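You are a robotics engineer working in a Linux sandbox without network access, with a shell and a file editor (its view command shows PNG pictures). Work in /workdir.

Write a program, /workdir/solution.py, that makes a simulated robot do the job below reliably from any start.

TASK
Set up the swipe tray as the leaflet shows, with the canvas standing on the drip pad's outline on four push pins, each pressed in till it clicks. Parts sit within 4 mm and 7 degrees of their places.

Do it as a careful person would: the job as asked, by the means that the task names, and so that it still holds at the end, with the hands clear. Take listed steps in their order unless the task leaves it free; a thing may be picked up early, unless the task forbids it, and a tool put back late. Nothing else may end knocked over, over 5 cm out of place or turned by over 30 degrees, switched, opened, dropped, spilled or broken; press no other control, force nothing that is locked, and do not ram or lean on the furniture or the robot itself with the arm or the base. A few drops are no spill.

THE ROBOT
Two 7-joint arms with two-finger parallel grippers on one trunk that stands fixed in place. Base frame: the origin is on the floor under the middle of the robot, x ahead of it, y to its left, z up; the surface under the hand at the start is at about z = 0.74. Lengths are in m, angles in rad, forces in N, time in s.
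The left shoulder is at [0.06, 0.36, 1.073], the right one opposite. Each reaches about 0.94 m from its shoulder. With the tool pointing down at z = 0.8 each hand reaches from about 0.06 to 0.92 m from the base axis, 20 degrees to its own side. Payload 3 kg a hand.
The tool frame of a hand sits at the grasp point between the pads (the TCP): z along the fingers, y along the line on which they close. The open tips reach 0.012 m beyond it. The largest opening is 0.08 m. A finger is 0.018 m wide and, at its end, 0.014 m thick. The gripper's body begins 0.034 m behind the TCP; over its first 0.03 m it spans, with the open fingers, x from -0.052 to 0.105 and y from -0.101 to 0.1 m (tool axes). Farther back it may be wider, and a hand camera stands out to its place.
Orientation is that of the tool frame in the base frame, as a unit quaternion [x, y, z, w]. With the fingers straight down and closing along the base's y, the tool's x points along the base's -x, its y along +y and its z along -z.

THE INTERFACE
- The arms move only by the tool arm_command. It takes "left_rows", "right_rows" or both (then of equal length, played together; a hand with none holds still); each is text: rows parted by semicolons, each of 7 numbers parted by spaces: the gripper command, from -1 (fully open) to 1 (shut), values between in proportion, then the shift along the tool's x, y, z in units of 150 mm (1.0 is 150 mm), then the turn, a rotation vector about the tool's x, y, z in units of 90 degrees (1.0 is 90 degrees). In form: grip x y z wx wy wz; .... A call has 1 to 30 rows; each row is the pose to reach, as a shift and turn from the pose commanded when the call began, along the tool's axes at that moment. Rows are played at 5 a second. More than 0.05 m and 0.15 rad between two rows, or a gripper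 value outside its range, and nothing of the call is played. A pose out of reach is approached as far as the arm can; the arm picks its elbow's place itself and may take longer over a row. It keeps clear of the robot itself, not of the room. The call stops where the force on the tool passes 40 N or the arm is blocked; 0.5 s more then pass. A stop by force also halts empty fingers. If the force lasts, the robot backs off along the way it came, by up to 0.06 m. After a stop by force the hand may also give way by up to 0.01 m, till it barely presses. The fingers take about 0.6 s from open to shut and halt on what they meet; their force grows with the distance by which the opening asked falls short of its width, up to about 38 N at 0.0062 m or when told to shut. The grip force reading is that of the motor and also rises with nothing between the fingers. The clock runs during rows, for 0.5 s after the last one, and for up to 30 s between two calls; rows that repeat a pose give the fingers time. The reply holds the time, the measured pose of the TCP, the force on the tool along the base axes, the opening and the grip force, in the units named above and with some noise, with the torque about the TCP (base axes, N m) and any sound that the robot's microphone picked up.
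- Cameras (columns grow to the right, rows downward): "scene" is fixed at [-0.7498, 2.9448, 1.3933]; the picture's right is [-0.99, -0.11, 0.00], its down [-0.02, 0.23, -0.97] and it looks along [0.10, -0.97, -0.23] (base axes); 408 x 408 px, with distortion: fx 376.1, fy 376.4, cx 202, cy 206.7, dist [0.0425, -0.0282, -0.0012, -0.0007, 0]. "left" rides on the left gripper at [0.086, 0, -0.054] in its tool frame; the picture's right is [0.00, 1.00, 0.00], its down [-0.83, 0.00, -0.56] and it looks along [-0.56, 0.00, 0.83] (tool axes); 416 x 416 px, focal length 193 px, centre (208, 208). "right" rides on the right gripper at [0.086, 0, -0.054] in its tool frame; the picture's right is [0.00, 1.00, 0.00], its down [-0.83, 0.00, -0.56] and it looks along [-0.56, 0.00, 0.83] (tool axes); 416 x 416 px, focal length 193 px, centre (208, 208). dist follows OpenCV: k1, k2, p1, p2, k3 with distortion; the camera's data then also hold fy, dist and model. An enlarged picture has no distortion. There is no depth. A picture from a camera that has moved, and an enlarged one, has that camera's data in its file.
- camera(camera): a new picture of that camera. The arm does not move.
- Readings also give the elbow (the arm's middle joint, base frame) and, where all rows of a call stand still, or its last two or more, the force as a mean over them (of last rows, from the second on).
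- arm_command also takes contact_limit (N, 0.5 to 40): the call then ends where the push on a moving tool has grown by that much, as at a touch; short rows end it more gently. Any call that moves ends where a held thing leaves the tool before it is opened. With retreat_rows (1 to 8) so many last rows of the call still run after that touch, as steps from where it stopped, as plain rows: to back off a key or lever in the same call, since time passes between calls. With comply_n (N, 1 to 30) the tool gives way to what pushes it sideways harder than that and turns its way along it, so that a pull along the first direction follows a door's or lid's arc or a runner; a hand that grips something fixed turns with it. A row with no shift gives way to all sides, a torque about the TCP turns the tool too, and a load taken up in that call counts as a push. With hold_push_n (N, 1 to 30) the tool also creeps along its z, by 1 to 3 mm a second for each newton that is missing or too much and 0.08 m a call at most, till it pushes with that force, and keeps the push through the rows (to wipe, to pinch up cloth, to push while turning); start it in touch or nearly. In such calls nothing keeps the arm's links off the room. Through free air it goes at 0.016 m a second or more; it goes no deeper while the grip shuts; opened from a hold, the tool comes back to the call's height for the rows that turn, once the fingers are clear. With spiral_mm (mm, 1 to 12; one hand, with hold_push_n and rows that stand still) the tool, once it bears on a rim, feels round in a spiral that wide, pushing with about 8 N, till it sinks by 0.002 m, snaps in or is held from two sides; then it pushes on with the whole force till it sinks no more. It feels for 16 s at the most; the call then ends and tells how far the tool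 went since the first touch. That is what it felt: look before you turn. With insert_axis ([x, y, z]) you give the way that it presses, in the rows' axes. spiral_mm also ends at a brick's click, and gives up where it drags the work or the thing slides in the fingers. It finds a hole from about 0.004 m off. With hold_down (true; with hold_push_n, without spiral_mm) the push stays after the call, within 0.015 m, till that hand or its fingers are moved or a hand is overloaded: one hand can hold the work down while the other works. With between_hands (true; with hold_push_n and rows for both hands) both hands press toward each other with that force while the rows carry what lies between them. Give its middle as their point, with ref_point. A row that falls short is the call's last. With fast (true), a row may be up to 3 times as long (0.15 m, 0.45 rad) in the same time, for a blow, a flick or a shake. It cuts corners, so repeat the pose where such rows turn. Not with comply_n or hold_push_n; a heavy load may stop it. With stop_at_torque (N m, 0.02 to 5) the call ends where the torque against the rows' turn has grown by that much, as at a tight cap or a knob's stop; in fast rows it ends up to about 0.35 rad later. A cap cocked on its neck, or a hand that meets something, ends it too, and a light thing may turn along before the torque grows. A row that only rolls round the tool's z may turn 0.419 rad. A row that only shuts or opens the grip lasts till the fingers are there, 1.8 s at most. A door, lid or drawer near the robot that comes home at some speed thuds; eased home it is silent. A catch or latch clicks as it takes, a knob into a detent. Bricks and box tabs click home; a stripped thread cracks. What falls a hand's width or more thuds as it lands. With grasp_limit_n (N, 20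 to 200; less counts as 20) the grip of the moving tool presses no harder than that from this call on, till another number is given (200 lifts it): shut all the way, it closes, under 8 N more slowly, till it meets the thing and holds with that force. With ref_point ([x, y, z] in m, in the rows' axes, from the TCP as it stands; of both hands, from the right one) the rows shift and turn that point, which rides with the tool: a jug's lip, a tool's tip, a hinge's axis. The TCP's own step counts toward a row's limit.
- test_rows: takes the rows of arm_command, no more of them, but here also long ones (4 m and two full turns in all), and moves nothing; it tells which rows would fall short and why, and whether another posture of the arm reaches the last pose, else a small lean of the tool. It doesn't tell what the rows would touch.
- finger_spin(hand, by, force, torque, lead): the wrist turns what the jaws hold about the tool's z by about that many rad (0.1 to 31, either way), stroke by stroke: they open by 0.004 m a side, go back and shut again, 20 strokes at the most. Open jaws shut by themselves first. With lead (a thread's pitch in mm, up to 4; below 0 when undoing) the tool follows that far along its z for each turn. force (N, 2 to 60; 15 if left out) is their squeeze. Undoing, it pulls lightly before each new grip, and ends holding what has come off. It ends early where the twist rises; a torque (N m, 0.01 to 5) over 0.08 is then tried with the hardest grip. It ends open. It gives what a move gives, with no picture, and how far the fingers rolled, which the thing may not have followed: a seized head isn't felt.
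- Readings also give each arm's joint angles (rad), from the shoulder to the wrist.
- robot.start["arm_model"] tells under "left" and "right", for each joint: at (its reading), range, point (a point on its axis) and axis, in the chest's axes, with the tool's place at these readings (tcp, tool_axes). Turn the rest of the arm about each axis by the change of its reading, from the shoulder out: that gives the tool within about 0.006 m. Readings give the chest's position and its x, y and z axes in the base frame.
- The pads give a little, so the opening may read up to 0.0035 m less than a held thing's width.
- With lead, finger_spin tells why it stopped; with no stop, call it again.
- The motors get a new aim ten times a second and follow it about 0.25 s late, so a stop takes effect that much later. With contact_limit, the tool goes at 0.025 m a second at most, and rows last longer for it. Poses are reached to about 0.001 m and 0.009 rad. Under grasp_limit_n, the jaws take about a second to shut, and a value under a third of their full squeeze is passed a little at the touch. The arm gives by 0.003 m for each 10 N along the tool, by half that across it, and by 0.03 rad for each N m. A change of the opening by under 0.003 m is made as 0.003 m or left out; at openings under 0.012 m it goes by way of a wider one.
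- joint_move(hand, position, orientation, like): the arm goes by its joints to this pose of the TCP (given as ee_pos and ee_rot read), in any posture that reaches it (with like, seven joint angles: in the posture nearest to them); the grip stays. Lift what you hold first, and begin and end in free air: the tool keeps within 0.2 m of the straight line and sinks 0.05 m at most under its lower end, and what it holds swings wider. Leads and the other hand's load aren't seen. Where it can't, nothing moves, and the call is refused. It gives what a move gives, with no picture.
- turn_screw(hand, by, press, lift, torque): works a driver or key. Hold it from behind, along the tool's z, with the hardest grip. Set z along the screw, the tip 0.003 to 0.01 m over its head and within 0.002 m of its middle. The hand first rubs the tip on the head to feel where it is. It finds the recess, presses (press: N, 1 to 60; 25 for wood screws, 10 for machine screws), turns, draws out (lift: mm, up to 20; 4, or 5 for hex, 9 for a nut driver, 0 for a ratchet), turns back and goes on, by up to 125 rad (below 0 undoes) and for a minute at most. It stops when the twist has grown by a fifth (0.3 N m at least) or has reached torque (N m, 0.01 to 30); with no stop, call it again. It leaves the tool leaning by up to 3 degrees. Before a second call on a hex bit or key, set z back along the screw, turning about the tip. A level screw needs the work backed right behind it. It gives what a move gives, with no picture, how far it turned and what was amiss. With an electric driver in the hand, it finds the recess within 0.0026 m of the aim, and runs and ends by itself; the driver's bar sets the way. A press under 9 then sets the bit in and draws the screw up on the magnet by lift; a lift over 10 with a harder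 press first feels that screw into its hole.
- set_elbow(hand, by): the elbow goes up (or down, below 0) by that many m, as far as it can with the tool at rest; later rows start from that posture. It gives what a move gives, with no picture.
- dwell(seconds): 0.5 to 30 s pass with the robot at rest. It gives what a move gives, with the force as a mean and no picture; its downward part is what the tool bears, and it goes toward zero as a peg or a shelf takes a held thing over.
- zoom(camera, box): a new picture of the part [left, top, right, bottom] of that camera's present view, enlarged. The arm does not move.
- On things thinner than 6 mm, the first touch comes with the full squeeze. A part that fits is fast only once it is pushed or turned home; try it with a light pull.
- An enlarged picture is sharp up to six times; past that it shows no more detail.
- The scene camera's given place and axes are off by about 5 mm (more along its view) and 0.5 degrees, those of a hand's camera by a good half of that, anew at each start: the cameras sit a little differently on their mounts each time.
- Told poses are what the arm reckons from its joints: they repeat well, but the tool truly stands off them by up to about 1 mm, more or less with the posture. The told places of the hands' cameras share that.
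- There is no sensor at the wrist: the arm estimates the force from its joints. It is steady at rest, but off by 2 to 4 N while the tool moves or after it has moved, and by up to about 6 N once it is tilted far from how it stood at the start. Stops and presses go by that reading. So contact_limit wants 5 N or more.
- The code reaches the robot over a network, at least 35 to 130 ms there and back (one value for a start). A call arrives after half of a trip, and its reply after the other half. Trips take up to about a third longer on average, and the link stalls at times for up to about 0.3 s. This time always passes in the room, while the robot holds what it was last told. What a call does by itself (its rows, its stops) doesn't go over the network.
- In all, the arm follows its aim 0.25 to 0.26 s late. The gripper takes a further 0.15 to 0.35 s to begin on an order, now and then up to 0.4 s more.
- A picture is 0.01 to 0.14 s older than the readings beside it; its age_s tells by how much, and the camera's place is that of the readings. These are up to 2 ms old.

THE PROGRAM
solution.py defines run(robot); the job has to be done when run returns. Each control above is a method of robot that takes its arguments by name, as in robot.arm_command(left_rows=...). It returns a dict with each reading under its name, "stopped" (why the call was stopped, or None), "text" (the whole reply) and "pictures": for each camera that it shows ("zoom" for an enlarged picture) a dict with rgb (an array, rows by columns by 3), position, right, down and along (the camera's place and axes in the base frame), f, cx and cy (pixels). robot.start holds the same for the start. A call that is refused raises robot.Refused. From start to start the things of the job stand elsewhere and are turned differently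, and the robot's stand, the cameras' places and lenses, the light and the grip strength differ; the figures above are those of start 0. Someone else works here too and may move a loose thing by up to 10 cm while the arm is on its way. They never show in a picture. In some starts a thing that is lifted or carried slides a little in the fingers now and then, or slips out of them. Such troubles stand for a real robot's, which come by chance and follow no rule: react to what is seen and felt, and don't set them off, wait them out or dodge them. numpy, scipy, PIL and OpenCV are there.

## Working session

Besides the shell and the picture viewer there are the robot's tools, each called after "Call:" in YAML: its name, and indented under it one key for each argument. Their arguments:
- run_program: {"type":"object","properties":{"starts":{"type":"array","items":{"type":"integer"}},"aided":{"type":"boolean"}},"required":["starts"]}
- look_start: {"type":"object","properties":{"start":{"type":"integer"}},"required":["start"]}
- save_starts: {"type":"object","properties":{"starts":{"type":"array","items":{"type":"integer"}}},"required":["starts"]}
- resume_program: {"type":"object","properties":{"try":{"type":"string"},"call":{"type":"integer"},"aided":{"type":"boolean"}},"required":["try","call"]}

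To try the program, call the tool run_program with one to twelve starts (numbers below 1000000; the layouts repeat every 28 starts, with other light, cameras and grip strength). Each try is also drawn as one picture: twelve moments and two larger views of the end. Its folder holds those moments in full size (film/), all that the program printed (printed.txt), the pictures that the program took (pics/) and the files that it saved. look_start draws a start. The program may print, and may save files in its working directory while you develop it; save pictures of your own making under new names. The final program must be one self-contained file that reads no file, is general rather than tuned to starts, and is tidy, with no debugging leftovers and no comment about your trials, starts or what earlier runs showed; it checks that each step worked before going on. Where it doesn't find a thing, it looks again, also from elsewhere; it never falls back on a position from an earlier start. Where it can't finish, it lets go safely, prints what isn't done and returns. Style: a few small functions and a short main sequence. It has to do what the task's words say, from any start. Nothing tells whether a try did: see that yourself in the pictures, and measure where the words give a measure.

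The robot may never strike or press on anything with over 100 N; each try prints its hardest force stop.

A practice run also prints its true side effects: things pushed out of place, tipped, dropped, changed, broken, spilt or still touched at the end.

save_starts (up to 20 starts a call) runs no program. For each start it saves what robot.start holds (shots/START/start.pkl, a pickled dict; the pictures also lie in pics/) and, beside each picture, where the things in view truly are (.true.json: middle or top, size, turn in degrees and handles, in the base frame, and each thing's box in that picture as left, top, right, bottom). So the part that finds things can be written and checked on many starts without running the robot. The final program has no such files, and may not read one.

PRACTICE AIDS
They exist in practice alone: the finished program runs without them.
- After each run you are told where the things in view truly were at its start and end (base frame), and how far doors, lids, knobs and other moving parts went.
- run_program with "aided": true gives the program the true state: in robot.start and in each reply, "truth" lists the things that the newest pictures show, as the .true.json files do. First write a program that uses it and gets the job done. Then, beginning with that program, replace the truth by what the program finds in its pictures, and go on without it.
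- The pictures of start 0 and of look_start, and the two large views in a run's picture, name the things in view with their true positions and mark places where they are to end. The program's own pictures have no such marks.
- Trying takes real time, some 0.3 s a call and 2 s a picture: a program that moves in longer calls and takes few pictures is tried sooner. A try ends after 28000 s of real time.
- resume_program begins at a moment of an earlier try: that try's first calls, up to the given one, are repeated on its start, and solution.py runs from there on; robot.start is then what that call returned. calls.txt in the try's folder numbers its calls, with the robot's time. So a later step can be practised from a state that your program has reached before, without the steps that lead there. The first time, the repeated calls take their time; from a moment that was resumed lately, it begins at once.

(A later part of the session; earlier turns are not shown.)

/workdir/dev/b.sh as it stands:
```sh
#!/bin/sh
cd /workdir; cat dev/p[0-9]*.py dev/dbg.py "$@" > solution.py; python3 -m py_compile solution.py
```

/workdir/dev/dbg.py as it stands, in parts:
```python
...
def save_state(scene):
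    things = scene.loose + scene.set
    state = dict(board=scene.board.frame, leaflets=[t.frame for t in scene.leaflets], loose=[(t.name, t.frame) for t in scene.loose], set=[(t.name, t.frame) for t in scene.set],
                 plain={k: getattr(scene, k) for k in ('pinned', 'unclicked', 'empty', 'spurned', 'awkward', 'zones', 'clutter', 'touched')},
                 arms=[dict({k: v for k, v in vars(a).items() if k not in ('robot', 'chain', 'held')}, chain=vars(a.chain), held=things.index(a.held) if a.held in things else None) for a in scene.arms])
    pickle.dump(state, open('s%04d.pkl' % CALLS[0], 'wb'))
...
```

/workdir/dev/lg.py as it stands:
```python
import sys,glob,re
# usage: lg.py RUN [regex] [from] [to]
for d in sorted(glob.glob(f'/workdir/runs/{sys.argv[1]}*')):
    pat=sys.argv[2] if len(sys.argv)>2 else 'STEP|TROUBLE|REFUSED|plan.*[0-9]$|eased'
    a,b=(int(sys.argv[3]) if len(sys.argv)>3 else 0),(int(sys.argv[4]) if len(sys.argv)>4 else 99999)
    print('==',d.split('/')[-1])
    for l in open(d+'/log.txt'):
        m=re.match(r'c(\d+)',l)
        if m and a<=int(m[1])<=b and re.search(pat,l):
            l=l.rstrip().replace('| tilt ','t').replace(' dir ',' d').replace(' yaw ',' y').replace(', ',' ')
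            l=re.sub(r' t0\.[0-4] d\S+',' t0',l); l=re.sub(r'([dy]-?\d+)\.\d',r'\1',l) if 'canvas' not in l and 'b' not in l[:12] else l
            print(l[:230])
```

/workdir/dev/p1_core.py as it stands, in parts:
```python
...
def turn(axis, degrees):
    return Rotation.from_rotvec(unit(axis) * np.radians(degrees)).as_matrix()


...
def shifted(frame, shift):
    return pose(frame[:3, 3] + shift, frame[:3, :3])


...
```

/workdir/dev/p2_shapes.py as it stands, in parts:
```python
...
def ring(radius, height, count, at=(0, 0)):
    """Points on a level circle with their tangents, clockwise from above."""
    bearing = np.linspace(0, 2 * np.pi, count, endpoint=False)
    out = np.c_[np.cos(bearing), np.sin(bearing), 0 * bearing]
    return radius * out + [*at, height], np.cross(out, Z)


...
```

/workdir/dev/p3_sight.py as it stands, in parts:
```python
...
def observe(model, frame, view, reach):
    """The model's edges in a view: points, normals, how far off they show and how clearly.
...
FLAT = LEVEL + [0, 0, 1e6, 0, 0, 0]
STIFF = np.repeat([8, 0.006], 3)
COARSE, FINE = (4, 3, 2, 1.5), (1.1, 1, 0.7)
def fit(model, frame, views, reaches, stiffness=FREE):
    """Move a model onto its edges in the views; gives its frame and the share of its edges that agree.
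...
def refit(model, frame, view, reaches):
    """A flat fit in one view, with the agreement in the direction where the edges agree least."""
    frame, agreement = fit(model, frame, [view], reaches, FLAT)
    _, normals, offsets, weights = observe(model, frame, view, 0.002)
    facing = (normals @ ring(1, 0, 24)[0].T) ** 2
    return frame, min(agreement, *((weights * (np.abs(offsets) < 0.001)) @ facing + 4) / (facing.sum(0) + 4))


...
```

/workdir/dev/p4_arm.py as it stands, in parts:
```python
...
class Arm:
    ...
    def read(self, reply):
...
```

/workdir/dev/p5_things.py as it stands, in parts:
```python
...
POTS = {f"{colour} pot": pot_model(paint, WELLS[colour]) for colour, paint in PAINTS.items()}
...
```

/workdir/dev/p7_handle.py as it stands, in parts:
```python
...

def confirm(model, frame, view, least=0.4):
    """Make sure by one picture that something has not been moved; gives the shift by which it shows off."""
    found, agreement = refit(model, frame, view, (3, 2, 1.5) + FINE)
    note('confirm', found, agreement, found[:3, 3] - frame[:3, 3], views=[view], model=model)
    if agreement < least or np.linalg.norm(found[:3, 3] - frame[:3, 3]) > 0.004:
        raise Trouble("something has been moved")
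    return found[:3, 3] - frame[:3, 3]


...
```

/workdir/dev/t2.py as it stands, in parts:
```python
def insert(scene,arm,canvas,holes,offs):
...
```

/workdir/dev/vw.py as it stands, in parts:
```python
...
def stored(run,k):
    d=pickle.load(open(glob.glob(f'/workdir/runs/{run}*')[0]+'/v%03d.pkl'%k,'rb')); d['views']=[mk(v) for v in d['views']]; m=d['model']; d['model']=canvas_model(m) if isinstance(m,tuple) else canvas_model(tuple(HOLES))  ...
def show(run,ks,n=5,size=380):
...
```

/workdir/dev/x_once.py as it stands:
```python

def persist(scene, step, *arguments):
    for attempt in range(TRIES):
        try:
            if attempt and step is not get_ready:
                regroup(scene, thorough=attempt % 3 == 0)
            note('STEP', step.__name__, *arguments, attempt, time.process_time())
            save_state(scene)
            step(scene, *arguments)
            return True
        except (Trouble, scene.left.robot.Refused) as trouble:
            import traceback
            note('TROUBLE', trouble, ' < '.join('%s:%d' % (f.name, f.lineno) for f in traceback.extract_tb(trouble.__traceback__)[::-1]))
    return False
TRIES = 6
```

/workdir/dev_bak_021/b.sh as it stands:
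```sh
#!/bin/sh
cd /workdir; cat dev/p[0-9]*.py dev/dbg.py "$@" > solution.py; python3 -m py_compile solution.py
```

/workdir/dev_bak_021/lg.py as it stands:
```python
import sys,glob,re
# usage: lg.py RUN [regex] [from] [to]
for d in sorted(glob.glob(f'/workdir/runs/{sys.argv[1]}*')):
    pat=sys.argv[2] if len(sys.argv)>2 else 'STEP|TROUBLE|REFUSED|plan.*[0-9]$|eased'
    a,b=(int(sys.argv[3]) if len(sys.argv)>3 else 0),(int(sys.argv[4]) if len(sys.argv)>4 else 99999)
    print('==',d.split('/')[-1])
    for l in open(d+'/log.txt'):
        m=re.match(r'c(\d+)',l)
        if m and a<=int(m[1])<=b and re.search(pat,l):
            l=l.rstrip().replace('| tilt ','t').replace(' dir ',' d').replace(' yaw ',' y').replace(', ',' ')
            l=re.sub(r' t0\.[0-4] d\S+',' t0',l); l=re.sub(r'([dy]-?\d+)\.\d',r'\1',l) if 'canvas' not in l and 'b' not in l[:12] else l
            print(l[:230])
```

```bash
cd /workdir && python3 - <<'E'
from dev.ed import *
sub('dev/dbg.py',"if k not in ('robot', 'chain', 'held')}, chain","if k not in ('robot', 'chain', 'held', 'dropped')}, dropped=None, chain") if False else None
s=open('dev/dbg.py').read()
s=s.replace("if k not in ('robot', 'chain', 'held')}, chain","if k not in ('robot', 'chain', 'held', 'dropped')}, dropped=None, chain")
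open('dev/dbg.py','w').write(s)
E
grep -n dropped dev/dbg.py; python3 dev/lg.py 025_start0 'confirm|inspect|TROUBLE|STEP' 530 700 | cut -c1-220; tail -5 runs/025_start0/printed.txt
```

```text
53:                 arms=[dict({k: v for k, v in vars(a).items() if k not in ('robot', 'chain', 'held', 'dropped')}, dropped=None, chain=vars(a.chain), held=things.index(a.held) if a.held in things else None) for a in scene.arms])
== 025_start0
c535 inspect yellow pot [620.4 -184.0 775.0 t0 y-0] 0.7052 [0.1 1.2 -0.1] [np.float64(0.71)] ERR [0.4 -0.0 0.0] [0.3 -1.2 0.1] tilt 0/0.2/0.1 #105
c535 STEP put_in card 0 161.3
c539 inspect card [667.8 -299.4 787.4 t2.0 d-13 y0] 0.6951 [0.8 0.3 0.2] [np.float64(0.7)] ERR [0.8 0.6 0.4] [-0.0 0.3 0.2] tilt 3/2.0/0.0 #106
c543 confirm [668.2 -294.5 787.4 t2.0 d-12 y0] 0.5728 [0.5 4.9 -0.0] #107
c543 TROUBLE something has been moved confirm:1317 < pick:1433 < advance:1534 < install:1545 < put_in:1757 < persist:1913
c556 STEP put_in card 1 163.9
c560 inspect card [667.6 -299.6 787.2 t2.2 d0 y-0] 0.6843 [0.6 0.1 0.0] [np.float64(0.68)] ERR [0.6 0.4 0.2] [-0.0 0.3 0.2] tilt 3/2.2/0.0 #110
c564 confirm [668.0 -295.4 787.2 t2.2 d0 y0] 0.5399 [0.4 4.2 -0.0] #111
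c564 TROUBLE something has been moved confirm:1317 < pick:1433 < advance:1534 < install:1545 < put_in:1757 < persist:1913
c577 STEP put_in card 2 166.6
c581 inspect card [667.6 -299.8 787.2 t2.2 d-0 y-0] 0.6737 [0.6 -0.1 0.1] [np.float64(0.67)] ERR [0.6 0.2 0.2] [-0.0 0.3 0.2] tilt 3/2.2/0.0 #114
c585 confirm [667.9 -294.9 787.2 t2.2 d0 y0] 0.5561 [0.2 4.9 -0.0] #115
c585 TROUBLE something has been moved confirm:1317 < pick:1433 < advance:1534 < install:1545 < put_in:1757 < persist:1913
c598 STEP put_in card 3 169.5
c602 inspect card [667.7 -299.7 787.2 t2.2 d-1 y-0] 0.6882 [0.7 -0.0 0.0] [np.float64(0.69)] ERR [0.7 0.3 0.2] [-0.0 0.3 0.2] tilt 3/2.2/0.0 #118
c606 confirm [668.2 -299.7 787.2 t2.2 d-1 y-0] 0.5485 [0.5 0.0 -0.0] #119
c624 inspect card [476.9 123.9 791.0 t1.8 d90 y89] 0.5676 [-0.3 0.6 -0.7] [np.float64(0.57) np.float64(0.57)] ERR [-0.1 -1.1 -0.0] [0.2 -1.7 0.7] tilt 3/1.8/0.2 #122
c624 STEP put_in stylus 0 171.9
c629 inspect stylus [665.4 -395.7 814.3 t1.6 d-93 y-0] 0.6699 [0.4 -0.0 0.1] [np.float64(0.67)] ERR [0.4 0.3 0.3] [-0.1 0.3 0.2] tilt 1/1.6/0.0 #123
c633 confirm [665.6 -396.1 814.3 t1.6 d-101 y-7] 0.3921 [0.2 -0.4 -0.0] #124
c633 TROUBLE something has been moved confirm:1317 < pick:1433 < advance:1534 < install:1545 < put_in:1757 < persist:1913
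c645 STEP put_in stylus 1 174.6
c649 inspect stylus [665.6 -395.8 814.1 t1.8 d-101 y-0] 0.6636 [0.7 -0.1 -0.1] [np.float64(0.66)] ERR [0.6 0.2 0.1] [-0.1 0.3 0.2] tilt 1/1.8/0.0 #127
c653 confirm [665.7 -395.6 814.1 t1.8 d-99 y2] 0.4219 [0.1 0.2 -0.0] #128
c671 inspect stylus [477.0 -192.3 818.1 t0.9 d-173 y-0] 0.5662 [-0.5 -0.5 -0.0] [np.float64(0.57)] ERR [1.0 -0.3 0.1] [1.5 0.2 0.1] tilt 1/0.9/0.3 #131
c671 STEP pin_canvas 1 0 177
c671 STEP pin_canvas 2 0 177
c671 STEP pin_canvas 3 0 177
c671 STEP pin_canvas 4 0 177
c671 STEP stand_canvas 0 177
c676 inspect canvas [475.5 -35.6 784.4 t179.9 d145.8 y90.3] 0.7344 [-0.4 0.6 0.6] [] ERR [-1.5 -0.6 -0.6] [-1.0 -1.2 -1.2] tilt 180/179.9/179.8 #132
c676 STEP put_in white pot 0 182.2
c680 inspect white pot [620.7 114.4 775.2 t0 y-0] 0.6025 [0.1 0.1 -0.0] [np.float64(0.6)] ERR [-0.3 -0.6 0.2] [-0.4 -0.7 0.2] tilt 0/0.1/0.2 #134
c680 STEP put_in copper pot 0 182.7
c684 inspect copper pot [620.1 54.7 775.1 t0 y-0] 0.7038 [0.1 -0.0 0.1] [np.float64(0.7)] ERR [0.1 -0.3 0.1] [-0.1 -0.3 0.1] tilt 0/0.1/0.4 #135
c684 STEP put_in teal pot 0 183.2
c688 inspect teal pot [620.0 -5.6 775.1 t0 y-0] 0.6539 [0.4 0.4 -0.7] [np.float64(0.65)] ERR [0.0 -0.6 0.1] [-0.4 -1.0 0.8] tilt 0/0.4/0.3 #136
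c688 STEP put_in navy pot 0 183.8
c692 inspect navy pot [619.7 -65.1 774.9 t0.6 d-163 y-0] 0.673 [-0.1 0.0 0.1] [np.float64(0.67)] ERR [-0.3 -1.1 -0.1] [-0.2 -1.1 -0.2] tilt 0/0.6/0.8 #137
c692 STEP put_in umber pot 0 184.3
c696 inspect umber pot [619.7 -125.1 774.7 t1.2 d-161 y-0] 0.5818 [1.0 0.4 -0.9] [np.float64(0.58)] ERR [-0.3 -0.1 -0.3] [-1.3 -0.5 0.6] tilt 0/1.2/0.1 #138
c696 STEP put_in yellow pot 0 184.8
The swipe tray is set up.
```

```bash
cd /workdir && cat dev/vw.py dev/lg.py; python3 dev/lg.py 025_start7 'TROUBLE|REFUSED' | cut -c1-220
```

```text
import sys,glob,json,pickle,os,time
for _f in sorted(glob.glob('/workdir/dev/p[0-9]*.py')): exec(compile(open(_f).read(),_f,'exec'))
np.set_printoptions(precision=4,suppress=True,linewidth=200)
def mk(d):
    v=View.__new__(View); v.trust=10; v.screen=None; v.__dict__.update(d); v.rgb=v.rgb.astype(np.float32); v.blurred={}; v.free=d.get('free',np.ones(v.rgb.shape[:2],np.uint8)); return v
def load(path,mount=np.eye(4)):
    c=json.load(open(path[:-4]+'.json')); c['rgb']=cv2.imread(path)[:,:,::-1].copy(); return View(c,mount)
def rect(v,O,ex,ey,xr,yr,res,grid=0.01):
    xs=np.arange(xr[0],xr[1],res); ys=np.arange(yr[0],yr[1],res)
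    P=np.array(O)+xs[None,:,None]*np.array(ex)+ys[:,None,None]*np.array(ey)
    uv=v.pixels(P).astype(np.float32)
    im=cv2.remap(np.ascontiguousarray(v.rgb[:,:,::-1]).astype(np.uint8),uv[...,0],uv[...,1],cv2.INTER_CUBIC)
    if grid:
        o=im.copy()
        for k in range(int(np.ceil(xr[0]/grid)),int(np.floor(xr[1]/grid))+1):
            x=int(round((k*grid-xr[0])/res)); cv2.line(o,(x,0),(x,len(ys)),(0,0,255) if k%5==0 else (255,255,0),1); cv2.putText(im,'%g'%round(k*grid*1000),(x+1,10),0,0.3,(255,0,255))
        for k in range(int(np.ceil(yr[0]/grid)),int(np.floor(yr[1]/grid))+1):
            y=int(round((k*grid-yr[0])/res)); cv2.line(o,(0,y),(len(xs),y),(0,0,255) if k%5==0 else (255,255,0),1); cv2.putText(im,'%g'%round(k*grid*1000),(0,y-1),0,0.3,(255,0,255))
        im=cv2.addWeighted(im,0.8,o,0.2,0)
    return im
def bgr(v): return np.ascontiguousarray(v.rgb[:,:,::-1]).astype(np.uint8)
def dots(im,uv,col=(0,0,255),k=1):
    for u,v in np.asarray(uv).reshape(-1,2):
        u,v=int(round((u+.5)*k-.5)),int(round((v+.5)*k-.5))
        if 0<=u<im.shape[1] and 0<=v<im.shape[0]: im[v,u]=col
    return im
def sheet(ims,n=4,path='/tmp/a.png',size=None,flip=False):
    ims=[i[::-1,::-1] if flip else i for i in ims]
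    if size: ims=[cv2.resize(i,(size,size),interpolation=cv2.INTER_AREA) for i in ims]
    h=max(i.shape[0] for i in ims); w=max(i.shape[1] for i in ims)
    ims=[np.pad(i,((0,h-i.shape[0]),(0,w-i.shape[1]),(0,0))) for i in ims]
    while len(ims)%n: ims.append(ims[0]*0)
    cv2.imwrite(path,np.vstack([np.hstack(ims[i:i+n]) for i in range(0,len(ims),n)]))

def draw(v,model,frame,im=None,col=(0,0,255),k=1):
    im=cv2.resize(bgr(v),None,fx=k,fy=k) if im is None else im
    for i,(p,n,c,w) in enumerate(model.edges(frame,v,True)): dots(im,v.pixels(p),col if i==0 else (255,0,255),k)
    return im
def big(v,m,f,k=2,half=None,fine=True):
    im=cv2.resize(bgr(v),None,fx=k,fy=k,interpolation=cv2.INTER_CUBIC)
    for i,(pp,n,cu,w) in enumerate(m.edges(f,v,fine)):
        for u in np.clip((v.pixels(pp)+.5)*k-.5,-9999,9999): cv2.circle(im,tuple(np.round(u).astype(int).tolist()),1,(0,0,255) if i==0 else (255,0,255),-1 if k>2 else 1)
    if half:
        c=np.clip((v.pixels(f[:3,3])*k).astype(int),half,int(416*k)-half); im=im[c[1]-half:c[1]+half,c[0]-half:c[0]+half]
    return im
def note(*a,**k): pass
def stored(run,k):
    d=pickle.load(open(glob.glob(f'/workdir/runs/{run}*')[0]+'/v%03d.pkl'%k,'rb')); d['views']=[mk(v) for v in d['views']]; m=d['model']; d['model']=canvas_model(m) if isinstance(m,tuple) else canvas_model(tuple(HOLES)) if m is None and 'canvas' in d['args'] else {**globals(),**POTS}.get(m) if m and m[0]!='_' else None; return d
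def show(run,ks,n=5,size=380):
    ims=[]
    for k in ks:
        d=stored(run,k)
        for v in d['views']:
            im=(big(v,d['model'],d['frame'],2) if d['model'] else cv2.resize(bgr(v),None,fx=2,fy=2))
            im=im[::-1,::-1].copy(); cv2.putText(im,'%d %s'%(k,d['args'][0]),(8,40),0,1.3,(0,255,255),3); ims.append(im)
    sheet(ims,n,size=size)
import sys,glob,re
# usage: lg.py RUN [regex] [from] [to]
for d in sorted(glob.glob(f'/workdir/runs/{sys.argv[1]}*')):
    pat=sys.argv[2] if len(sys.argv)>2 else 'STEP|TROUBLE|REFUSED|plan.*[0-9]$|eased'
    a,b=(int(sys.argv[3]) if len(sys.argv)>3 else 0),(int(sys.argv[4]) if len(sys.argv)>4 else 99999)
    print('==',d.split('/')[-1])
    for l in open(d+'/log.txt'):
        m=re.match(r'c(\d+)',l)
        if m and a<=int(m[1])<=b and re.search(pat,l):
            l=l.rstrip().replace('| tilt ','t').replace(' dir ',' d').replace(' yaw ',' y').replace(', ',' ')
            l=re.sub(r' t0\.[0-4] d\S+',' t0',l); l=re.sub(r'([dy]-?\d+)\.\d',r'\1',l) if 'canvas' not in l and 'b' not in l[:12] else l
            print(l[:230])
== 025_start7
c562 TROUBLE something has been moved confirm:1317 < pick:1433 < advance:1534 < install:1545 < put_in:1757 < persist:1913
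c712 TROUBLE something has been moved confirm:1317 < pick:1433 < advance:1534 < install:1545 < put_in:1757 < persist:1913
```

```bash
cd /workdir && python3 dev/lg.py 025_start7 'confirm' | cut -c1-120 | tail -14; python3 - <<'E'
from dev.vw import *
show('025_start0',[107,111,119,124,128],5,380)
E
```

```text
c438 confirm [524.0 16.5 761.6 t0 y-90] 0.6294 [0.7 0.3 -0.0] #90
c489 confirm [795.2 -345.3 760.6 t79.8 d15 y15] 0.6668 [0.3 -0.1 0.0] #100
c511 confirm [585.7 259.4 770.7 t80.1 d-88 y-88] 0.5714 [0.1 -0.0 -0.0] #104
c536 confirm [509.5 -235.2 770.9 t0 y-7] 0.8067 [-0.3 0.3 -0.0] #109
c562 confirm [654.2 -238.1 771.0 t0 y-0] 0.1818 [1.4 0.2 -0.0] #114
c562 TROUBLE something has been moved confirm:1317 < pick:1433 < advance:1534 < install:1545 < put_in:1757 < persist:191
c583 confirm [571.6 -258.3 770.8 t0 y1] 0.7298 [-0.1 -0.3 -0.0] #118
c609 confirm [432.8 -264.5 770.9 t0 y-3] 0.6452 [-0.0 -0.1 0.0] #123
c635 confirm [535.8 -440.9 759.8 t80.2 d-94 y-94] 0.6439 [-0.0 0.6 0.0] #128
c661 confirm [393.9 -439.3 760.0 t79.7 d-120 y-120] 0.6328 [0.5 0.3 0.0] #133
c685 confirm [716.9 -253.8 787.3 t1.7 d-9 y-0] 0.4596 [0.0 -3.6 -0.0] #138
c712 confirm [713.4 -345.8 814.1 t1.4 d-116 y24] 0.3549 [-0.7 0.6 -0.0] #143
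c712 TROUBLE something has been moved confirm:1317 < pick:1433 < advance:1534 < install:1545 < put_in:1757 < persist:191
c732 confirm [713.3 -346.5 814.0 t1.4 d-128 y10] 0.4072 [-0.7 0.1 -0.0] #147
```

View /tmp/a.png

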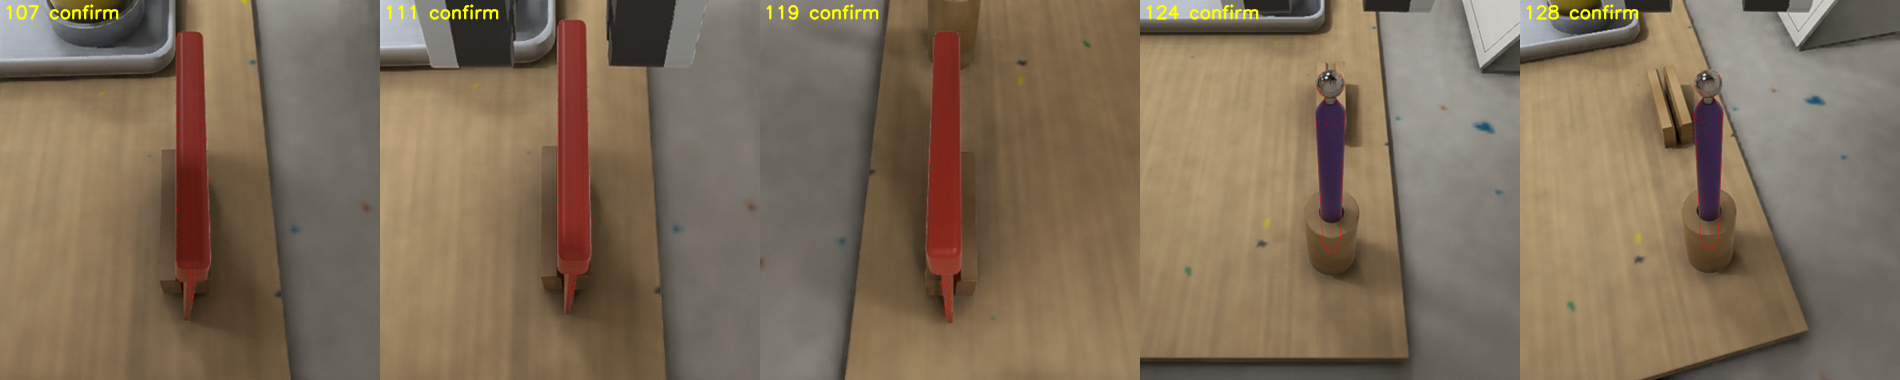

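```bash
cd /workdir && cat dev/ev.py; cat > /tmp/ec.py <<'E'
import sys; sys.path.insert(0,'/workdir')
from dev.vw import *
import re
rng=np.random.default_rng(0)
def refit2(model, frame, view, reaches, k):
    frame, agreement = fit(model, frame, [view], reaches, FLAT+np.array([k,k,0,0,0,k*0.0007]))
    _, normals, offsets, weights = observe(model, frame, view, 0.002)
    facing = (normals @ ring(1, 0, 24)[0].T) ** 2
    return frame, agreement, min(((weights * (np.abs(offsets) < 0.001)) @ facing + 4) / (facing.sum(0) + 4))
for run in ['024_start3','025_start0','025_start7','025_start6','025_start2','025_start1']:
    for l in open(f'/workdir/runs/{run}/log.txt'):
        if ' confirm ' not in l or 'TROUBLE' in l: continue
        k=int(l.split('#')[-1]); d=stored(run,k); m=d['model']
        name=[n for n,v in {**globals(),**POTS}.items() if v is m and n!='m'] or ['canvas']
        if name[0]=='HOLE': continue
        off=np.array(eval(d['args'][3]))/1000
        f=shifted(d['frame'],-off); v=d['views'][0]
        out=[]
        for K in (0,2):
            g,a,b=refit2(m,f,v,(3,2,1.5)+FINE,K); out.append('%.2f %.2f d%.1f'%(a,b,1000*np.linalg.norm(g[:3,3]-f[:3,3])))
        neg=[]
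        for r in (6,10,20):
          for t in range(4):
            s=turn(Z,rng.uniform(0,360))@X*r/1000
            g,a,b=refit2(m,shifted(f,s),v,(3,2,1.5)+FINE,2)
            if np.linalg.norm(g[:3,3]-f[:3,3]-s)<0.004: neg.append((round(min(a,b),2),r))
        print(run,k,name[0],' | '.join(out),' neg',max(neg) if neg else None)
E
python3 /tmp/ec.py 2>&1 | sed 's/np.float64//g'
```

```text
"""evaluation cases from aided runs"""
from dev.vw import *
import re
def board_of(run):
    for l in open(f'runs/{run}/log.txt'):
        if (m:=re.match(r'c\d+ survey \S+ \[(\S+) (\S+) (\S+) .* yaw (\S+)\]',l)): return pose(mm(*map(float,m.groups()[:3])),turn(Z,float(m[4])))
def cases(pat,what,runs='022'):
    for d in sorted(glob.glob(f'runs/{runs}*')):
        run=os.path.basename(d); B=board_of(run); grip=None
        for l in open(d+'/log.txt'):
            if ' gripped ' in l: grip=l
            m=re.match(r'c(\d+) %s (%s) .*?(\[[^\]|]*\]) .*?ERR (\[.*?\]).* tilt (\d+)/.*#(\d+)'%(what,pat),l)
            if m:
                yield dict(run=run,k=int(m[6]),name=m[2],shift=mm(*eval(m[3])),err=mm(*eval(m[4])),tilt=float(m[5]),board=B,grip=grip,line=l); grip=None
@functools.cache
def _floor(b): 
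    B=np.frombuffer(b).reshape(4,4); return Ground([Thing('b',BOARD,B)],B[2,3]+TABLE/1000)
def floor_of(B): return _floor(B.tobytes())
def mid(name,f): return apply(f,[0,0,-0.005*(name=='pin')])
def true_of(c,d): return (d['frame'][:3,3] if c['run']<'023' else mid(c['name'],d['frame']))-c['err']
024_start3 10 canvas 0.74 0.56 d0.2 | 0.74 0.56 d0.2  neg ((0.39), 10)
024_start3 15 PIN 0.73 1.00 d0.4 | 0.73 1.00 d0.3  neg ((0.22), 20)
024_start3 19 PIN 0.77 0.99 d0.3 | 0.76 0.99 d0.2  neg ((0.2), 6)
024_start3 25 PIN 0.69 0.83 d0.6 | 0.68 0.85 d0.4  neg ((0.21), 6)
024_start3 29 PIN 0.71 0.88 d0.4 | 0.71 0.87 d0.3  neg ((0.18), 10)
024_start3 33 PIN 0.79 0.96 d0.4 | 0.79 0.95 d0.3  neg ((0.16), 6)
024_start3 39 PIN 0.70 1.00 d0.7 | 0.71 1.00 d0.5  neg ((0.15), 6)
024_start3 43 PIN 0.75 0.88 d0.4 | 0.75 0.88 d0.4  neg ((0.18), 6)
024_start3 49 PIN 0.76 0.87 d0.4 | 0.76 0.87 d0.3  neg ((0.22), 6)
024_start3 53 PIN 0.73 0.88 d0.2 | 0.73 0.88 d0.2  neg ((0.15), 10)
024_start3 58 canvas 0.63 0.52 d0.4 | 0.63 0.52 d0.3  neg ((0.45), 6)
024_start3 68 white pot 0.70 0.93 d0.6 | 0.72 0.95 d0.5  neg ((0.26), 6)
024_start3 73 copper pot 0.80 0.91 d0.5 | 0.80 0.93 d0.4  neg ((0.28), 6)
024_start3 78 teal pot 0.54 0.78 d0.6 | 0.54 0.78 d0.5  neg ((0.33), 6)
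024_start3 93 navy pot 0.77 0.79 d0.4 | 0.78 0.78 d0.3  neg ((0.29), 10)
024_start3 104 umber pot 0.78 0.75 d0.6 | 0.77 0.74 d0.5  neg ((0.28), 6)
024_start3 109 yellow pot 0.69 0.98 d0.6 | 0.69 0.96 d0.5  neg ((0.3), 10)
024_start3 114 CARD 0.69 0.99 d0.7 | 0.69 0.97 d0.6  neg ((0.31), 6)
024_start3 119 STYLUS 0.55 0.47 d0.8 | 0.52 0.46 d0.2  neg ((0.38), 6)
025_start0 11 canvas 0.75 0.67 d0.1 | 0.75 0.68 d0.1  neg ((0.38), 10)
025_start0 16 PIN 0.74 0.94 d0.2 | 0.74 0.94 d0.2  neg ((0.38), 6)
025_start0 20 PIN 0.78 1.00 d0.7 | 0.78 1.00 d0.5  neg ((0.38), 10)
025_start0 26 PIN 0.63 0.64 d0.4 | 0.63 0.66 d0.3  neg ((0.16), 10)
025_start0 30 PIN 0.73 0.97 d0.5 | 0.72 0.97 d0.4  neg ((0.22), 6)
025_start0 36 PIN 0.71 0.91 d0.3 | 0.72 0.91 d0.3  neg ((0.26), 20)
025_start0 40 PIN 0.66 0.78 d0.5 | 0.66 0.79 d0.4  neg ((0.2), 6)
025_start0 44 PIN 0.76 0.95 d0.5 | 0.76 0.95 d0.4  neg ((0.28), 6)
025_start0 50 PIN 0.55 0.72 d0.5 | 0.54 0.72 d0.4  neg ((0.12), 20)
025_start0 58 PIN 0.73 0.89 d0.7 | 0.73 0.90 d0.6  neg ((0.32), 20)
025_start0 62 PIN 0.73 0.96 d0.6 | 0.73 0.96 d0.5  neg ((0.24), 6)
025_start0 67 canvas 0.59 0.68 d0.8 | 0.59 0.60 d0.6  neg ((0.43), 6)
025_start0 77 white pot 0.70 0.74 d0.4 | 0.70 0.74 d0.3  neg ((0.19), 6)
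025_start0 82 copper pot 0.65 0.82 d0.4 | 0.65 0.87 d0.4  neg ((0.49), 6)
025_start0 87 teal pot 0.80 0.93 d0.5 | 0.79 0.93 d0.4  neg ((0.29), 6)
025_start0 92 navy pot 0.70 0.70 d0.4 | 0.68 0.72 d0.3  neg ((0.23), 6)
025_start0 97 umber pot 0.75 0.67 d0.2 | 0.75 0.68 d0.2  neg ((0.25), 6)
025_start0 102 yellow pot 0.50 0.44 d0.2 | 0.51 0.43 d0.2  neg ((0.35), 6)
025_start0 107 CARD 0.55 0.84 d5.7 | 0.47 0.98 d0.2  neg ((0.57), 6)
025_start0 111 CARD 0.53 0.88 d3.1 | 0.42 0.96 d0.3  neg ((0.55), 6)
025_start0 115 CARD 0.56 0.89 d4.6 | 0.41 0.97 d0.1  neg ((0.54), 6)
025_start0 119 CARD 0.55 0.97 d0.5 | 0.56 0.97 d0.5  neg ((0.27), 10)
025_start0 124 STYLUS 0.53 0.39 d0.5 | 0.54 0.38 d0.2  neg ((0.3), 20)
025_start0 128 STYLUS 0.54 0.42 d0.2 | 0.54 0.42 d0.2  neg ((0.32), 6)
025_start7 10 canvas 0.74 0.61 d0.5 | 0.74 0.62 d0.4  neg ((0.31), 6)
025_start7 15 PIN 0.78 0.97 d0.2 | 0.78 0.97 d0.2  neg ((0.32), 6)
025_start7 21 PIN 0.77 0.80 d0.1 | 0.77 0.81 d0.1  neg ((0.23), 6)
025_start7 29 PIN 0.62 0.72 d0.3 | 0.61 0.70 d0.2  neg ((0.23), 20)
025_start7 33 PIN 0.79 1.00 d0.1 | 0.78 0.97 d0.1  neg ((0.17), 6)
025_start7 39 PIN 0.74 0.80 d0.4 | 0.75 0.81 d0.3  neg ((0.24), 6)
025_start7 43 PIN 0.70 0.78 d0.5 | 0.70 0.79 d0.4  neg ((0.21), 20)
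025_start7 47 PIN 0.77 0.95 d0.2 | 0.76 0.95 d0.2  neg ((0.38), 20)
025_start7 53 PIN 0.81 0.87 d0.1 | 0.81 0.87 d0.1  neg ((0.19), 6)
025_start7 59 PIN 0.71 0.72 d0.3 | 0.71 0.74 d0.2  neg ((0.16), 10)
025_start7 63 PIN 0.68 0.78 d0.2 | 0.68 0.77 d0.2  neg ((0.16), 10)
025_start7 67 PIN 0.69 0.73 d0.3 | 0.68 0.71 d0.2  neg ((0.25), 20)
025_start7 71 PIN 0.79 0.97 d0.2 | 0.79 0.97 d0.2  neg ((0.17), 6)
025_start7 77 PIN 0.81 0.95 d0.3 | 0.82 0.95 d0.2  neg ((0.37), 6)
025_start7 81 PIN 0.69 0.81 d0.3 | 0.69 0.81 d0.3  neg ((0.23), 6)
025_start7 85 PIN 0.83 0.95 d0.2 | 0.83 0.95 d0.2  neg ((0.19), 20)
025_start7 90 canvas 0.63 0.80 d0.8 | 0.63 0.78 d0.6  neg ((0.48), 6)
025_start7 100 white pot 0.67 0.85 d0.3 | 0.66 0.84 d0.2  neg ((0.34), 6)
025_start7 104 white pot 0.57 1.00 d0.1 | 0.57 1.00 d0.1  neg ((0.43), 6)
025_start7 109 copper pot 0.81 0.89 d0.4 | 0.80 0.90 d0.4  neg ((0.32), 6)
025_start7 114 teal pot 0.18 0.38 d1.4 | 0.19 0.49 d0.5  neg ((0.22), 20)
025_start7 118 teal pot 0.79 0.74 d0.3 | 0.79 0.73 d0.3  neg ((0.35), 6)
025_start7 123 navy pot 0.65 0.69 d0.1 | 0.64 0.72 d0.1  neg ((0.35), 6)
025_start7 128 umber pot 0.65 0.96 d0.6 | 0.65 0.96 d0.5  neg ((0.41), 20)
025_start7 133 yellow pot 0.63 0.88 d0.6 | 0.63 0.88 d0.5  neg ((0.34), 10)
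025_start7 138 CARD 0.45 0.78 d3.4 | 0.50 0.97 d0.1  neg ((0.56), 10)
025_start7 143 STYLUS 0.51 0.33 d2.3 | 0.56 0.37 d0.4  neg ((0.31), 6)
025_start7 147 STYLUS 0.61 0.41 d0.7 | 0.60 0.39 d0.5  neg ((0.32), 6)
025_start6 11 canvas 0.74 0.83 d0.4 | 0.74 0.84 d0.3  neg ((0.35), 6)
025_start6 16 PIN 0.67 0.68 d0.4 | 0.66 0.68 d0.3  neg ((0.23), 6)
025_start6 22 PIN 0.72 0.83 d0.7 | 0.71 0.83 d0.6  neg ((0.15), 6)
025_start6 28 PIN 0.73 0.75 d0.4 | 0.72 0.76 d0.3  neg ((0.22), 6)
025_start6 32 PIN 0.68 0.80 d0.9 | 0.68 0.80 d0.7  neg ((0.22), 6)
025_start6 36 PIN 0.73 0.95 d1.1 | 0.75 0.95 d0.8  neg ((0.42), 6)
025_start6 40 PIN 0.61 0.96 d0.9 | 0.63 0.99 d0.7  neg ((0.34), 10)
025_start6 44 PIN 0.75 0.89 d0.9 | 0.75 0.88 d0.7  neg ((0.19), 6)
025_start6 50 PIN 0.64 0.76 d0.1 | 0.64 0.77 d0.1  neg ((0.26), 20)
025_start2 10 canvas 0.66 0.48 d0.4 | 0.66 0.48 d0.3  neg ((0.32), 6)
025_start2 15 PIN 0.66 0.64 d0.1 | 0.66 0.66 d0.1  neg ((0.15), 6)
025_start2 19 PIN 0.68 0.63 d0.4 | 0.69 0.65 d0.4  neg ((0.19), 6)
025_start2 23 PIN 0.76 0.79 d0.1 | 0.76 0.79 d0.1  neg ((0.19), 6)
025_start2 29 PIN 0.75 1.00 d0.4 | 0.75 1.00 d0.2  neg ((0.42), 6)
025_start2 33 PIN 0.79 0.83 d0.3 | 0.79 0.83 d0.3  neg ((0.19), 6)
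025_start1 10 canvas 0.73 0.81 d0.5 | 0.73 0.81 d0.4  neg ((0.35), 6)
025_start1 15 PIN 0.70 1.00 d0.2 | 0.73 1.00 d0.2  neg ((0.25), 10)
025_start1 21 PIN 0.59 0.72 d0.1 | 0.59 0.72 d0.1  neg ((0.11), 6)
025_start1 25 PIN 0.76 0.96 d0.4 | 0.76 0.96 d0.3  neg ((0.21), 6)
```

```bash
cd /workdir && python3 - <<'E'
from dev.ed import *
rep('dev/p3_sight.py',"    frame, agreement = fit(model, frame, [view], reaches, FLAT)\n    _, normals","    frame, agreement = fit(model, frame, [view], reaches, FLAT + STIFF / 4)\n    _, normals")
rep('dev/p7_handle.py',"view, least=0.4)","view, least=0.33)")
E
dev/b.sh dev/x_once.py; grep -n "STIFF / 4\|least=" solution.py
```

```text
1312:def confirm(model, frame, view, least=0.4):Traceback (most recent call last):
  File "<stdin>", line 2, in <module>
  File "/workdir/dev/ed.py", line 4, in rep
    path='/workdir/dev/'+path; s=open(path).read(); assert a in s, a; open(path,'w').write(s.replace(a,new))
                                 ~~~~^^^^^^
FileNotFoundError: [Errno 2] No such file or directory: '/workdir/dev/dev/p3_sight.py'
```

Call:
run_program:
  starts: [1,2,5,6,8,9]
  aided: true

```text
start 1: the program ran to its end; ended at 1765 s after 963 calls; force stops 1, the hardest at 40 N; side effects: none; picture: runs/026_start1/film.png
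truly, at the start (base frame, m): small blank canvas middle [0.387, 0.26, 0.757], turned -76.0 degrees; white paint pot middle [0.294, -0.519, 0.762], turned 129.0 degrees; copper paint pot middle [0.405, -0.345, 0.771], turned -90.0 degrees; teal paint pot middle [0.51, -0.419, 0.771], turned 140.0 degrees; umber paint pot middle [0.413, -0.457, 0.771], turned 25.0 degrees; yellow paint pot middle [0.517, -0.54, 0.761], turned -176.0 degrees; swipe card middle [0.567, -0.35, 0.787], turned 0.0 degrees; dotting stylus middle [0.564, -0.446, 0.814], turned -90.0 degrees; giant push pin middle [0.609, 0.352, 0.756], turned 61.0 degrees; giant push pin middle [0.545, 0.243, 0.768], turned -90.0 degrees; giant push pin middle [0.662, 0.154, 0.752], turned 118.0 degrees; giant push pin middle [0.508, 0.365, 0.756], turned 116.0 degrees; swipe tray leaflet middle [0.76, -0.135, 0.873], turned -87.0 degrees; swipe board middle [0.435, -0.085, 0.767], turned -90.0 degrees; swipe tray middle [0.42, -0.085, 0.773], turned -90.0 degrees
truly, at the end (base frame, m): small blank canvas middle [0.376, -0.085, 0.785], turned -90.0 degrees; white paint pot middle [0.52, 0.067, 0.775], turned 144.0 degrees; copper paint pot middle [0.521, 0.006, 0.775], turned -104.0 degrees; teal paint pot middle [0.521, -0.054, 0.775], turned -175.0 degrees; navy paint pot middle [0.521, -0.114, 0.775], turned -38.0 degrees; umber paint pot middle [0.521, -0.176, 0.775], turned -138.0 degrees; yellow paint pot middle [0.52, -0.234, 0.775], turned 11.0 degrees; swipe card middle [0.376, 0.075, 0.791], turned 90.0 degrees; dotting stylus middle [0.379, -0.243, 0.818], turned -28.0 degrees; giant push pin middle [0.438, -0.171, 0.769], turned -60.0 degrees; giant push pin middle [0.316, -0.172, 0.769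], turned 166.0 degrees; giant push pin middle [0.315, 0.001, 0.769], turned 51.0 degrees; giant push pin middle [0.437, 0.002, 0.769], turned -136.0 degrees
The swipe tray is set up.

start 2: the program ran to its end; ended at 1187 s after 676 calls; force stops 0; side effects: none; picture: runs/026_start2/film.png
truly, at the start (base frame, m): small blank canvas middle [0.43, 0.257, 0.757], turned 177.0 degrees; white paint pot middle [0.553, -0.274, 0.771], turned -72.0 degrees; copper paint pot middle [0.455, -0.295, 0.771], turned -90.0 degrees; teal paint pot middle [0.512, -0.364, 0.771], turned -172.0 degrees; navy paint pot middle [0.37, -0.295, 0.771], turned -90.0 degrees; umber paint pot middle [0.501, -0.496, 0.761], turned 174.0 degrees; yellow paint pot middle [0.423, -0.397, 0.771], turned 106.0 degrees; swipe card middle [0.617, -0.3, 0.787], turned 0.0 degrees; dotting stylus middle [0.614, -0.396, 0.814], turned -90.0 degrees; giant push pin middle [0.701, 0.261, 0.752], turned 10.0 degrees; giant push pin middle [0.568, 0.316, 0.761], turned -35.0 degrees; giant push pin middle [0.673, 0.021, 0.752], turned 1.0 degrees; giant push pin middle [0.633, 0.331, 0.761], turned 173.0 degrees; swipe tray middle [0.47, -0.035, 0.773], turned -90.0 degrees; swipe board middle [0.485, -0.035, 0.767], turned -90.0 degrees; swipe tray leaflet middle [0.82, -0.046, 0.873], turned -92.0 degrees
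truly, at the end (base frame, m): small blank canvas middle [0.429, -0.035, 0.786], turned 91.0 degrees; white paint pot middle [0.57, 0.114, 0.775], turned -117.0 degrees; copper paint pot middle [0.571, 0.055, 0.775], turned -135.0 degrees; teal paint pot middle [0.571, -0.005, 0.775], turned -127.0 degrees; navy paint pot middle [0.572, -0.065, 0.775], turned -150.0 degrees; umber paint pot middle [0.571, -0.126, 0.775], turned 41.0 degrees; yellow paint pot middle [0.572, -0.185, 0.775], turned 121.0 degrees; swipe card middle [0.427, 0.122, 0.791], turned 90.0 degrees; dotting stylus middle [0.429, -0.195, 0.818], turned -89.0 degrees; giant push pin middle [0.488, 0.052, 0.769], turned -42.0 degrees; giant push pin middle [0.367, 0.051, 0.77], turned 30.0 degrees; giant push pin middle [0.369, -0.122, 0.769], turned 75.0 degrees; giant push pin middle [0.491, -0.121, 0.771], turned 151.0 degrees
The swipe tray is set up.

start 5: the program ran to its end; ended at 1304 s after 762 calls; force stops 0; side effects: none; picture: runs/026_start5/film.png
truly, at the start (base frame, m): small blank canvas middle [0.488, 0.456, 0.757], turned -60.0 degrees; white paint pot middle [0.675, -0.342, 0.762], turned 175.0 degrees; copper paint pot middle [0.505, -0.145, 0.771], turned -90.0 degrees; teal paint pot middle [0.574, -0.276, 0.771], turned 31.0 degrees; navy paint pot middle [0.405, -0.155, 0.771], turned -155.0 degrees; umber paint pot middle [0.492, -0.275, 0.771], turned -23.0 degrees; yellow paint pot middle [0.396, -0.251, 0.771], turned -91.0 degrees; swipe card middle [0.667, -0.15, 0.787], turned 0.0 degrees; dotting stylus middle [0.664, -0.246, 0.814], turned -90.0 degrees; giant push pin middle [0.685, 0.391, 0.761], turned 35.0 degrees; giant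 push pin middle [0.645, 0.54, 0.754], turned 64.0 degrees; giant push pin middle [0.759, 0.53, 0.752], turned -118.0 degrees; giant push pin middle [0.692, 0.274, 0.761], turned -176.0 degrees; swipe tray middle [0.52, 0.115, 0.773], turned -90.0 degrees; swipe board middle [0.535, 0.115, 0.767], turned -90.0 degrees; swipe tray leaflet middle [0.872, 0.094, 0.873], turned -77.0 degrees
truly, at the end (base frame, m): small blank canvas middle [0.478, 0.115, 0.786], turned -90.0 degrees; white paint pot middle [0.621, 0.266, 0.775], turned -125.0 degrees; copper paint pot middle [0.62, 0.205, 0.775], turned -105.0 degrees; teal paint pot middle [0.621, 0.146, 0.775], turned -39.0 degrees; navy paint pot middle [0.619, 0.086, 0.775], turned 145.0 degrees; umber paint pot middle [0.621, 0.026, 0.775], turned 3.0 degrees; yellow paint pot middle [0.621, -0.034, 0.775], turned -136.0 degrees; swipe card middle [0.477, 0.272, 0.791], turned 90.0 degrees; dotting stylus middle [0.477, -0.042, 0.818], turned -75.0 degrees; giant push pin middle [0.417, 0.201, 0.769], turned 44.0 degrees; giant push pin middle [0.417, 0.028, 0.769], turned 45.0 degrees; giant push pin middle [0.539, 0.029, 0.77], turned -164.0 degrees; giant push pin middle [0.539, 0.202, 0.769], turned 179.0 degrees
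The swipe tray is set up.

start 6: the program ran to its end; ended at 2012 s after 1128 calls; force stops 0; side effects: none; picture: runs/026_start6/film.png
truly, at the start (base frame, m): small blank canvas middle [0.467, 0.378, 0.757], turned -95.0 degrees; white paint pot middle [0.655, -0.204, 0.771], turned 14.0 degrees; copper paint pot middle [0.555, -0.195, 0.771], turned -90.0 degrees; teal paint pot middle [0.439, -0.198, 0.771], turned 122.0 degrees; navy paint pot middle [0.517, -0.393, 0.762], turned 180.0 degrees; umber paint pot middle [0.555, -0.29, 0.771], turned -90.0 degrees; yellow paint pot middle [0.47, -0.273, 0.771], turned 176.0 degrees; swipe card middle [0.717, -0.2, 0.787], turned 0.0 degrees; dotting stylus middle [0.714, -0.296, 0.814], turned -90.0 degrees; giant push pin middle [0.587, 0.491, 0.752], turned 130.0 degrees; giant push pin middle [0.591, 0.292, 0.761], turned 81.0 degrees; giant push pin middle [0.742, 0.294, 0.761], turned -61.0 degrees; giant push pin middle [0.62, 0.383, 0.761], turned -41.0 degrees; swipe tray middle [0.57, 0.065, 0.773], turned -90.0 degrees; swipe board middle [0.585, 0.065, 0.767], turned -90.0 degrees; swipe tray leaflet middle [0.88, 0.016, 0.873], turned -93.0 degrees
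truly, at the end (base frame, m): small blank canvas middle [0.527, 0.065, 0.785], turned -90.0 degrees; white paint pot middle [0.67, 0.215, 0.775], turned 42.0 degrees; copper paint pot middle [0.67, 0.154, 0.775], turned -70.0 degrees; teal paint pot middle [0.671, 0.095, 0.775], turned 77.0 degrees; navy paint pot middle [0.67, 0.034, 0.775], turned -13.0 degrees; umber paint pot middle [0.671, -0.025, 0.775], turned -135.0 degrees; yellow paint pot middle [0.67, -0.085, 0.775], turned 131.0 degrees; swipe card middle [0.718, -0.246, 0.787], turned 4.0 degrees; dotting stylus middle [0.714, -0.296, 0.814], turned -90.0 degrees; giant push pin middle [0.588, 0.152, 0.77], turned -144.0 degrees; giant push pin middle [0.467, -0.022, 0.77], turned 32.0 degrees; giant push pin middle [0.466, 0.151, 0.769], turned 29.0 degrees; giant push pin middle [0.589, -0.021, 0.769], turned 31.0 degrees
Not done: setting the card, setting the stylus.

start 8: the program ran to its end; ended at 1406 s after 780 calls; force stops 0; side effects: sw navy on the floor; picture: runs/026_start8/film.png
truly, at the start (base frame, m): small blank canvas middle [0.56, 0.288, 0.757], turned -169.0 degrees; white paint pot middle [0.69, -0.295, 0.771], turned -90.0 degrees; copper paint pot middle [0.592, -0.337, 0.771], turned 169.0 degrees; teal paint pot middle [0.69, -0.432, 0.771], turned -91.0 degrees; navy paint pot middle [0.49, -0.295, 0.771], turned -120.0 degrees; umber paint pot middle [0.609, -0.426, 0.771], turned -163.0 degrees; yellow paint pot middle [0.526, -0.496, 0.762], turned 157.0 degrees; swipe card middle [0.767, -0.3, 0.787], turned 0.0 degrees; dotting stylus middle [0.764, -0.396, 0.814], turned -90.0 degrees; giant push pin middle [0.745, 0.34, 0.768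], turned -90.0 degrees; giant push pin middle [0.782, 0.243, 0.761], turned -169.0 degrees; giant push pin middle [0.81, 0.377, 0.754], turned 46.0 degrees; giant push pin middle [0.72, 0.236, 0.761], turned 158.0 degrees; swipe tray middle [0.62, -0.035, 0.773], turned -90.0 degrees; swipe board middle [0.635, -0.035, 0.767], turned -90.0 degrees
truly, at the end (base frame, m): small blank canvas middle [0.576, -0.035, 0.786], turned 90.0 degrees; white paint pot middle [0.72, 0.115, 0.775], turned -75.0 degrees; copper paint pot middle [0.719, 0.055, 0.775], turned 139.0 degrees; teal paint pot middle [0.721, -0.004, 0.775], turned -76.0 degrees; umber paint pot middle [0.609, -0.426, 0.771], turned -163.0 degrees; swipe card middle [0.767, -0.3, 0.787], turned 0.0 degrees; dotting stylus middle [0.764, -0.396, 0.814], turned -90.0 degrees; giant push pin middle [0.515, 0.051, 0.77], turned -60.0 degrees; giant push pin middle [0.637, -0.121, 0.77], turned -105.0 degrees; giant push pin middle [0.637, 0.052, 0.769], turned -134.0 degrees; giant push pin middle [0.515, -0.122, 0.769], turned 46.0 degrees
Not done: setting the navy pot, setting the umber pot, setting the yellow pot, setting the card, setting the stylus.

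start 9: the program ran to its end; ended at 1013 s after 517 calls; force stops 0; side effects: none; picture: runs/026_start9/film.png
truly, at the start (base frame, m): small blank canvas middle [0.405, 0.428, 0.757], turned 62.0 degrees; white paint pot middle [0.503, -0.261, 0.771], turned 76.0 degrees; copper paint pot middle [0.405, -0.245, 0.771], turned -90.0 degrees; teal paint pot middle [0.515, -0.387, 0.771], turned 106.0 degrees; navy paint pot middle [0.329, -0.447, 0.761], turned -5.0 degrees; umber paint pot middle [0.428, -0.441, 0.761], turned 2.0 degrees; yellow paint pot middle [0.297, -0.32, 0.771], turned -50.0 degrees; swipe card middle [0.567, -0.25, 0.787], turned 0.0 degrees; dotting stylus middle [0.564, -0.346, 0.814], turned -90.0 degrees; giant push pin middle [0.411, 0.277, 0.761], turned 142.0 degrees; giant push pin middle [0.596, 0.313, 0.761], turned -23.0 degrees; giant push pin middle [0.348, 0.236, 0.761], turned -32.0 degrees; giant push pin middle [0.649, 0.153, 0.752], turned 110.0 degrees; swipe tray leaflet middle [0.759, -0.012, 0.873], turned -91.0 degrees; swipe tray middle [0.42, 0.015, 0.773], turned -90.0 degrees; swipe board middle [0.435, 0.015, 0.767], turned -90.0 degrees
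truly, at the end (base frame, m): small blank canvas middle [0.378, 0.015, 0.761], turned 90.0 degrees; white paint pot middle [0.503, -0.261, 0.771], turned 76.0 degrees; copper paint pot middle [0.405, -0.245, 0.771], turned -90.0 degrees; teal paint pot middle [0.515, -0.387, 0.771], turned 106.0 degrees; navy paint pot middle [0.329, -0.447, 0.761], turned -5.0 degrees; umber paint pot middle [0.428, -0.441, 0.761], turned 2.0 degrees; yellow paint pot middle [0.297, -0.32, 0.771], turned -50.0 degrees; swipe card middle [0.567, -0.25, 0.787], turned 0.0 degrees; dotting stylus middle [0.564, -0.346, 0.814], turned -90.0 degrees; giant push pin middle [0.467, 0.075, 0.769], turned 8.0 degrees; giant push pin middle [0.477, 0.354, 0.761], turned -45.0 degrees; giant push pin middle [0.438, -0.072, 0.778], turned 60.0 degrees; giant push pin middle [0.439, 0.101, 0.778], turned -96.0 degrees
Not done: pressing in pin 3, pressing in pin 4, standing the canvas on its outline, setting the white pot, setting the copper pot, setting the teal pot, setting the navy pot, setting the umber pot, setting the yellow pot, setting the card, setting the stylus.
```

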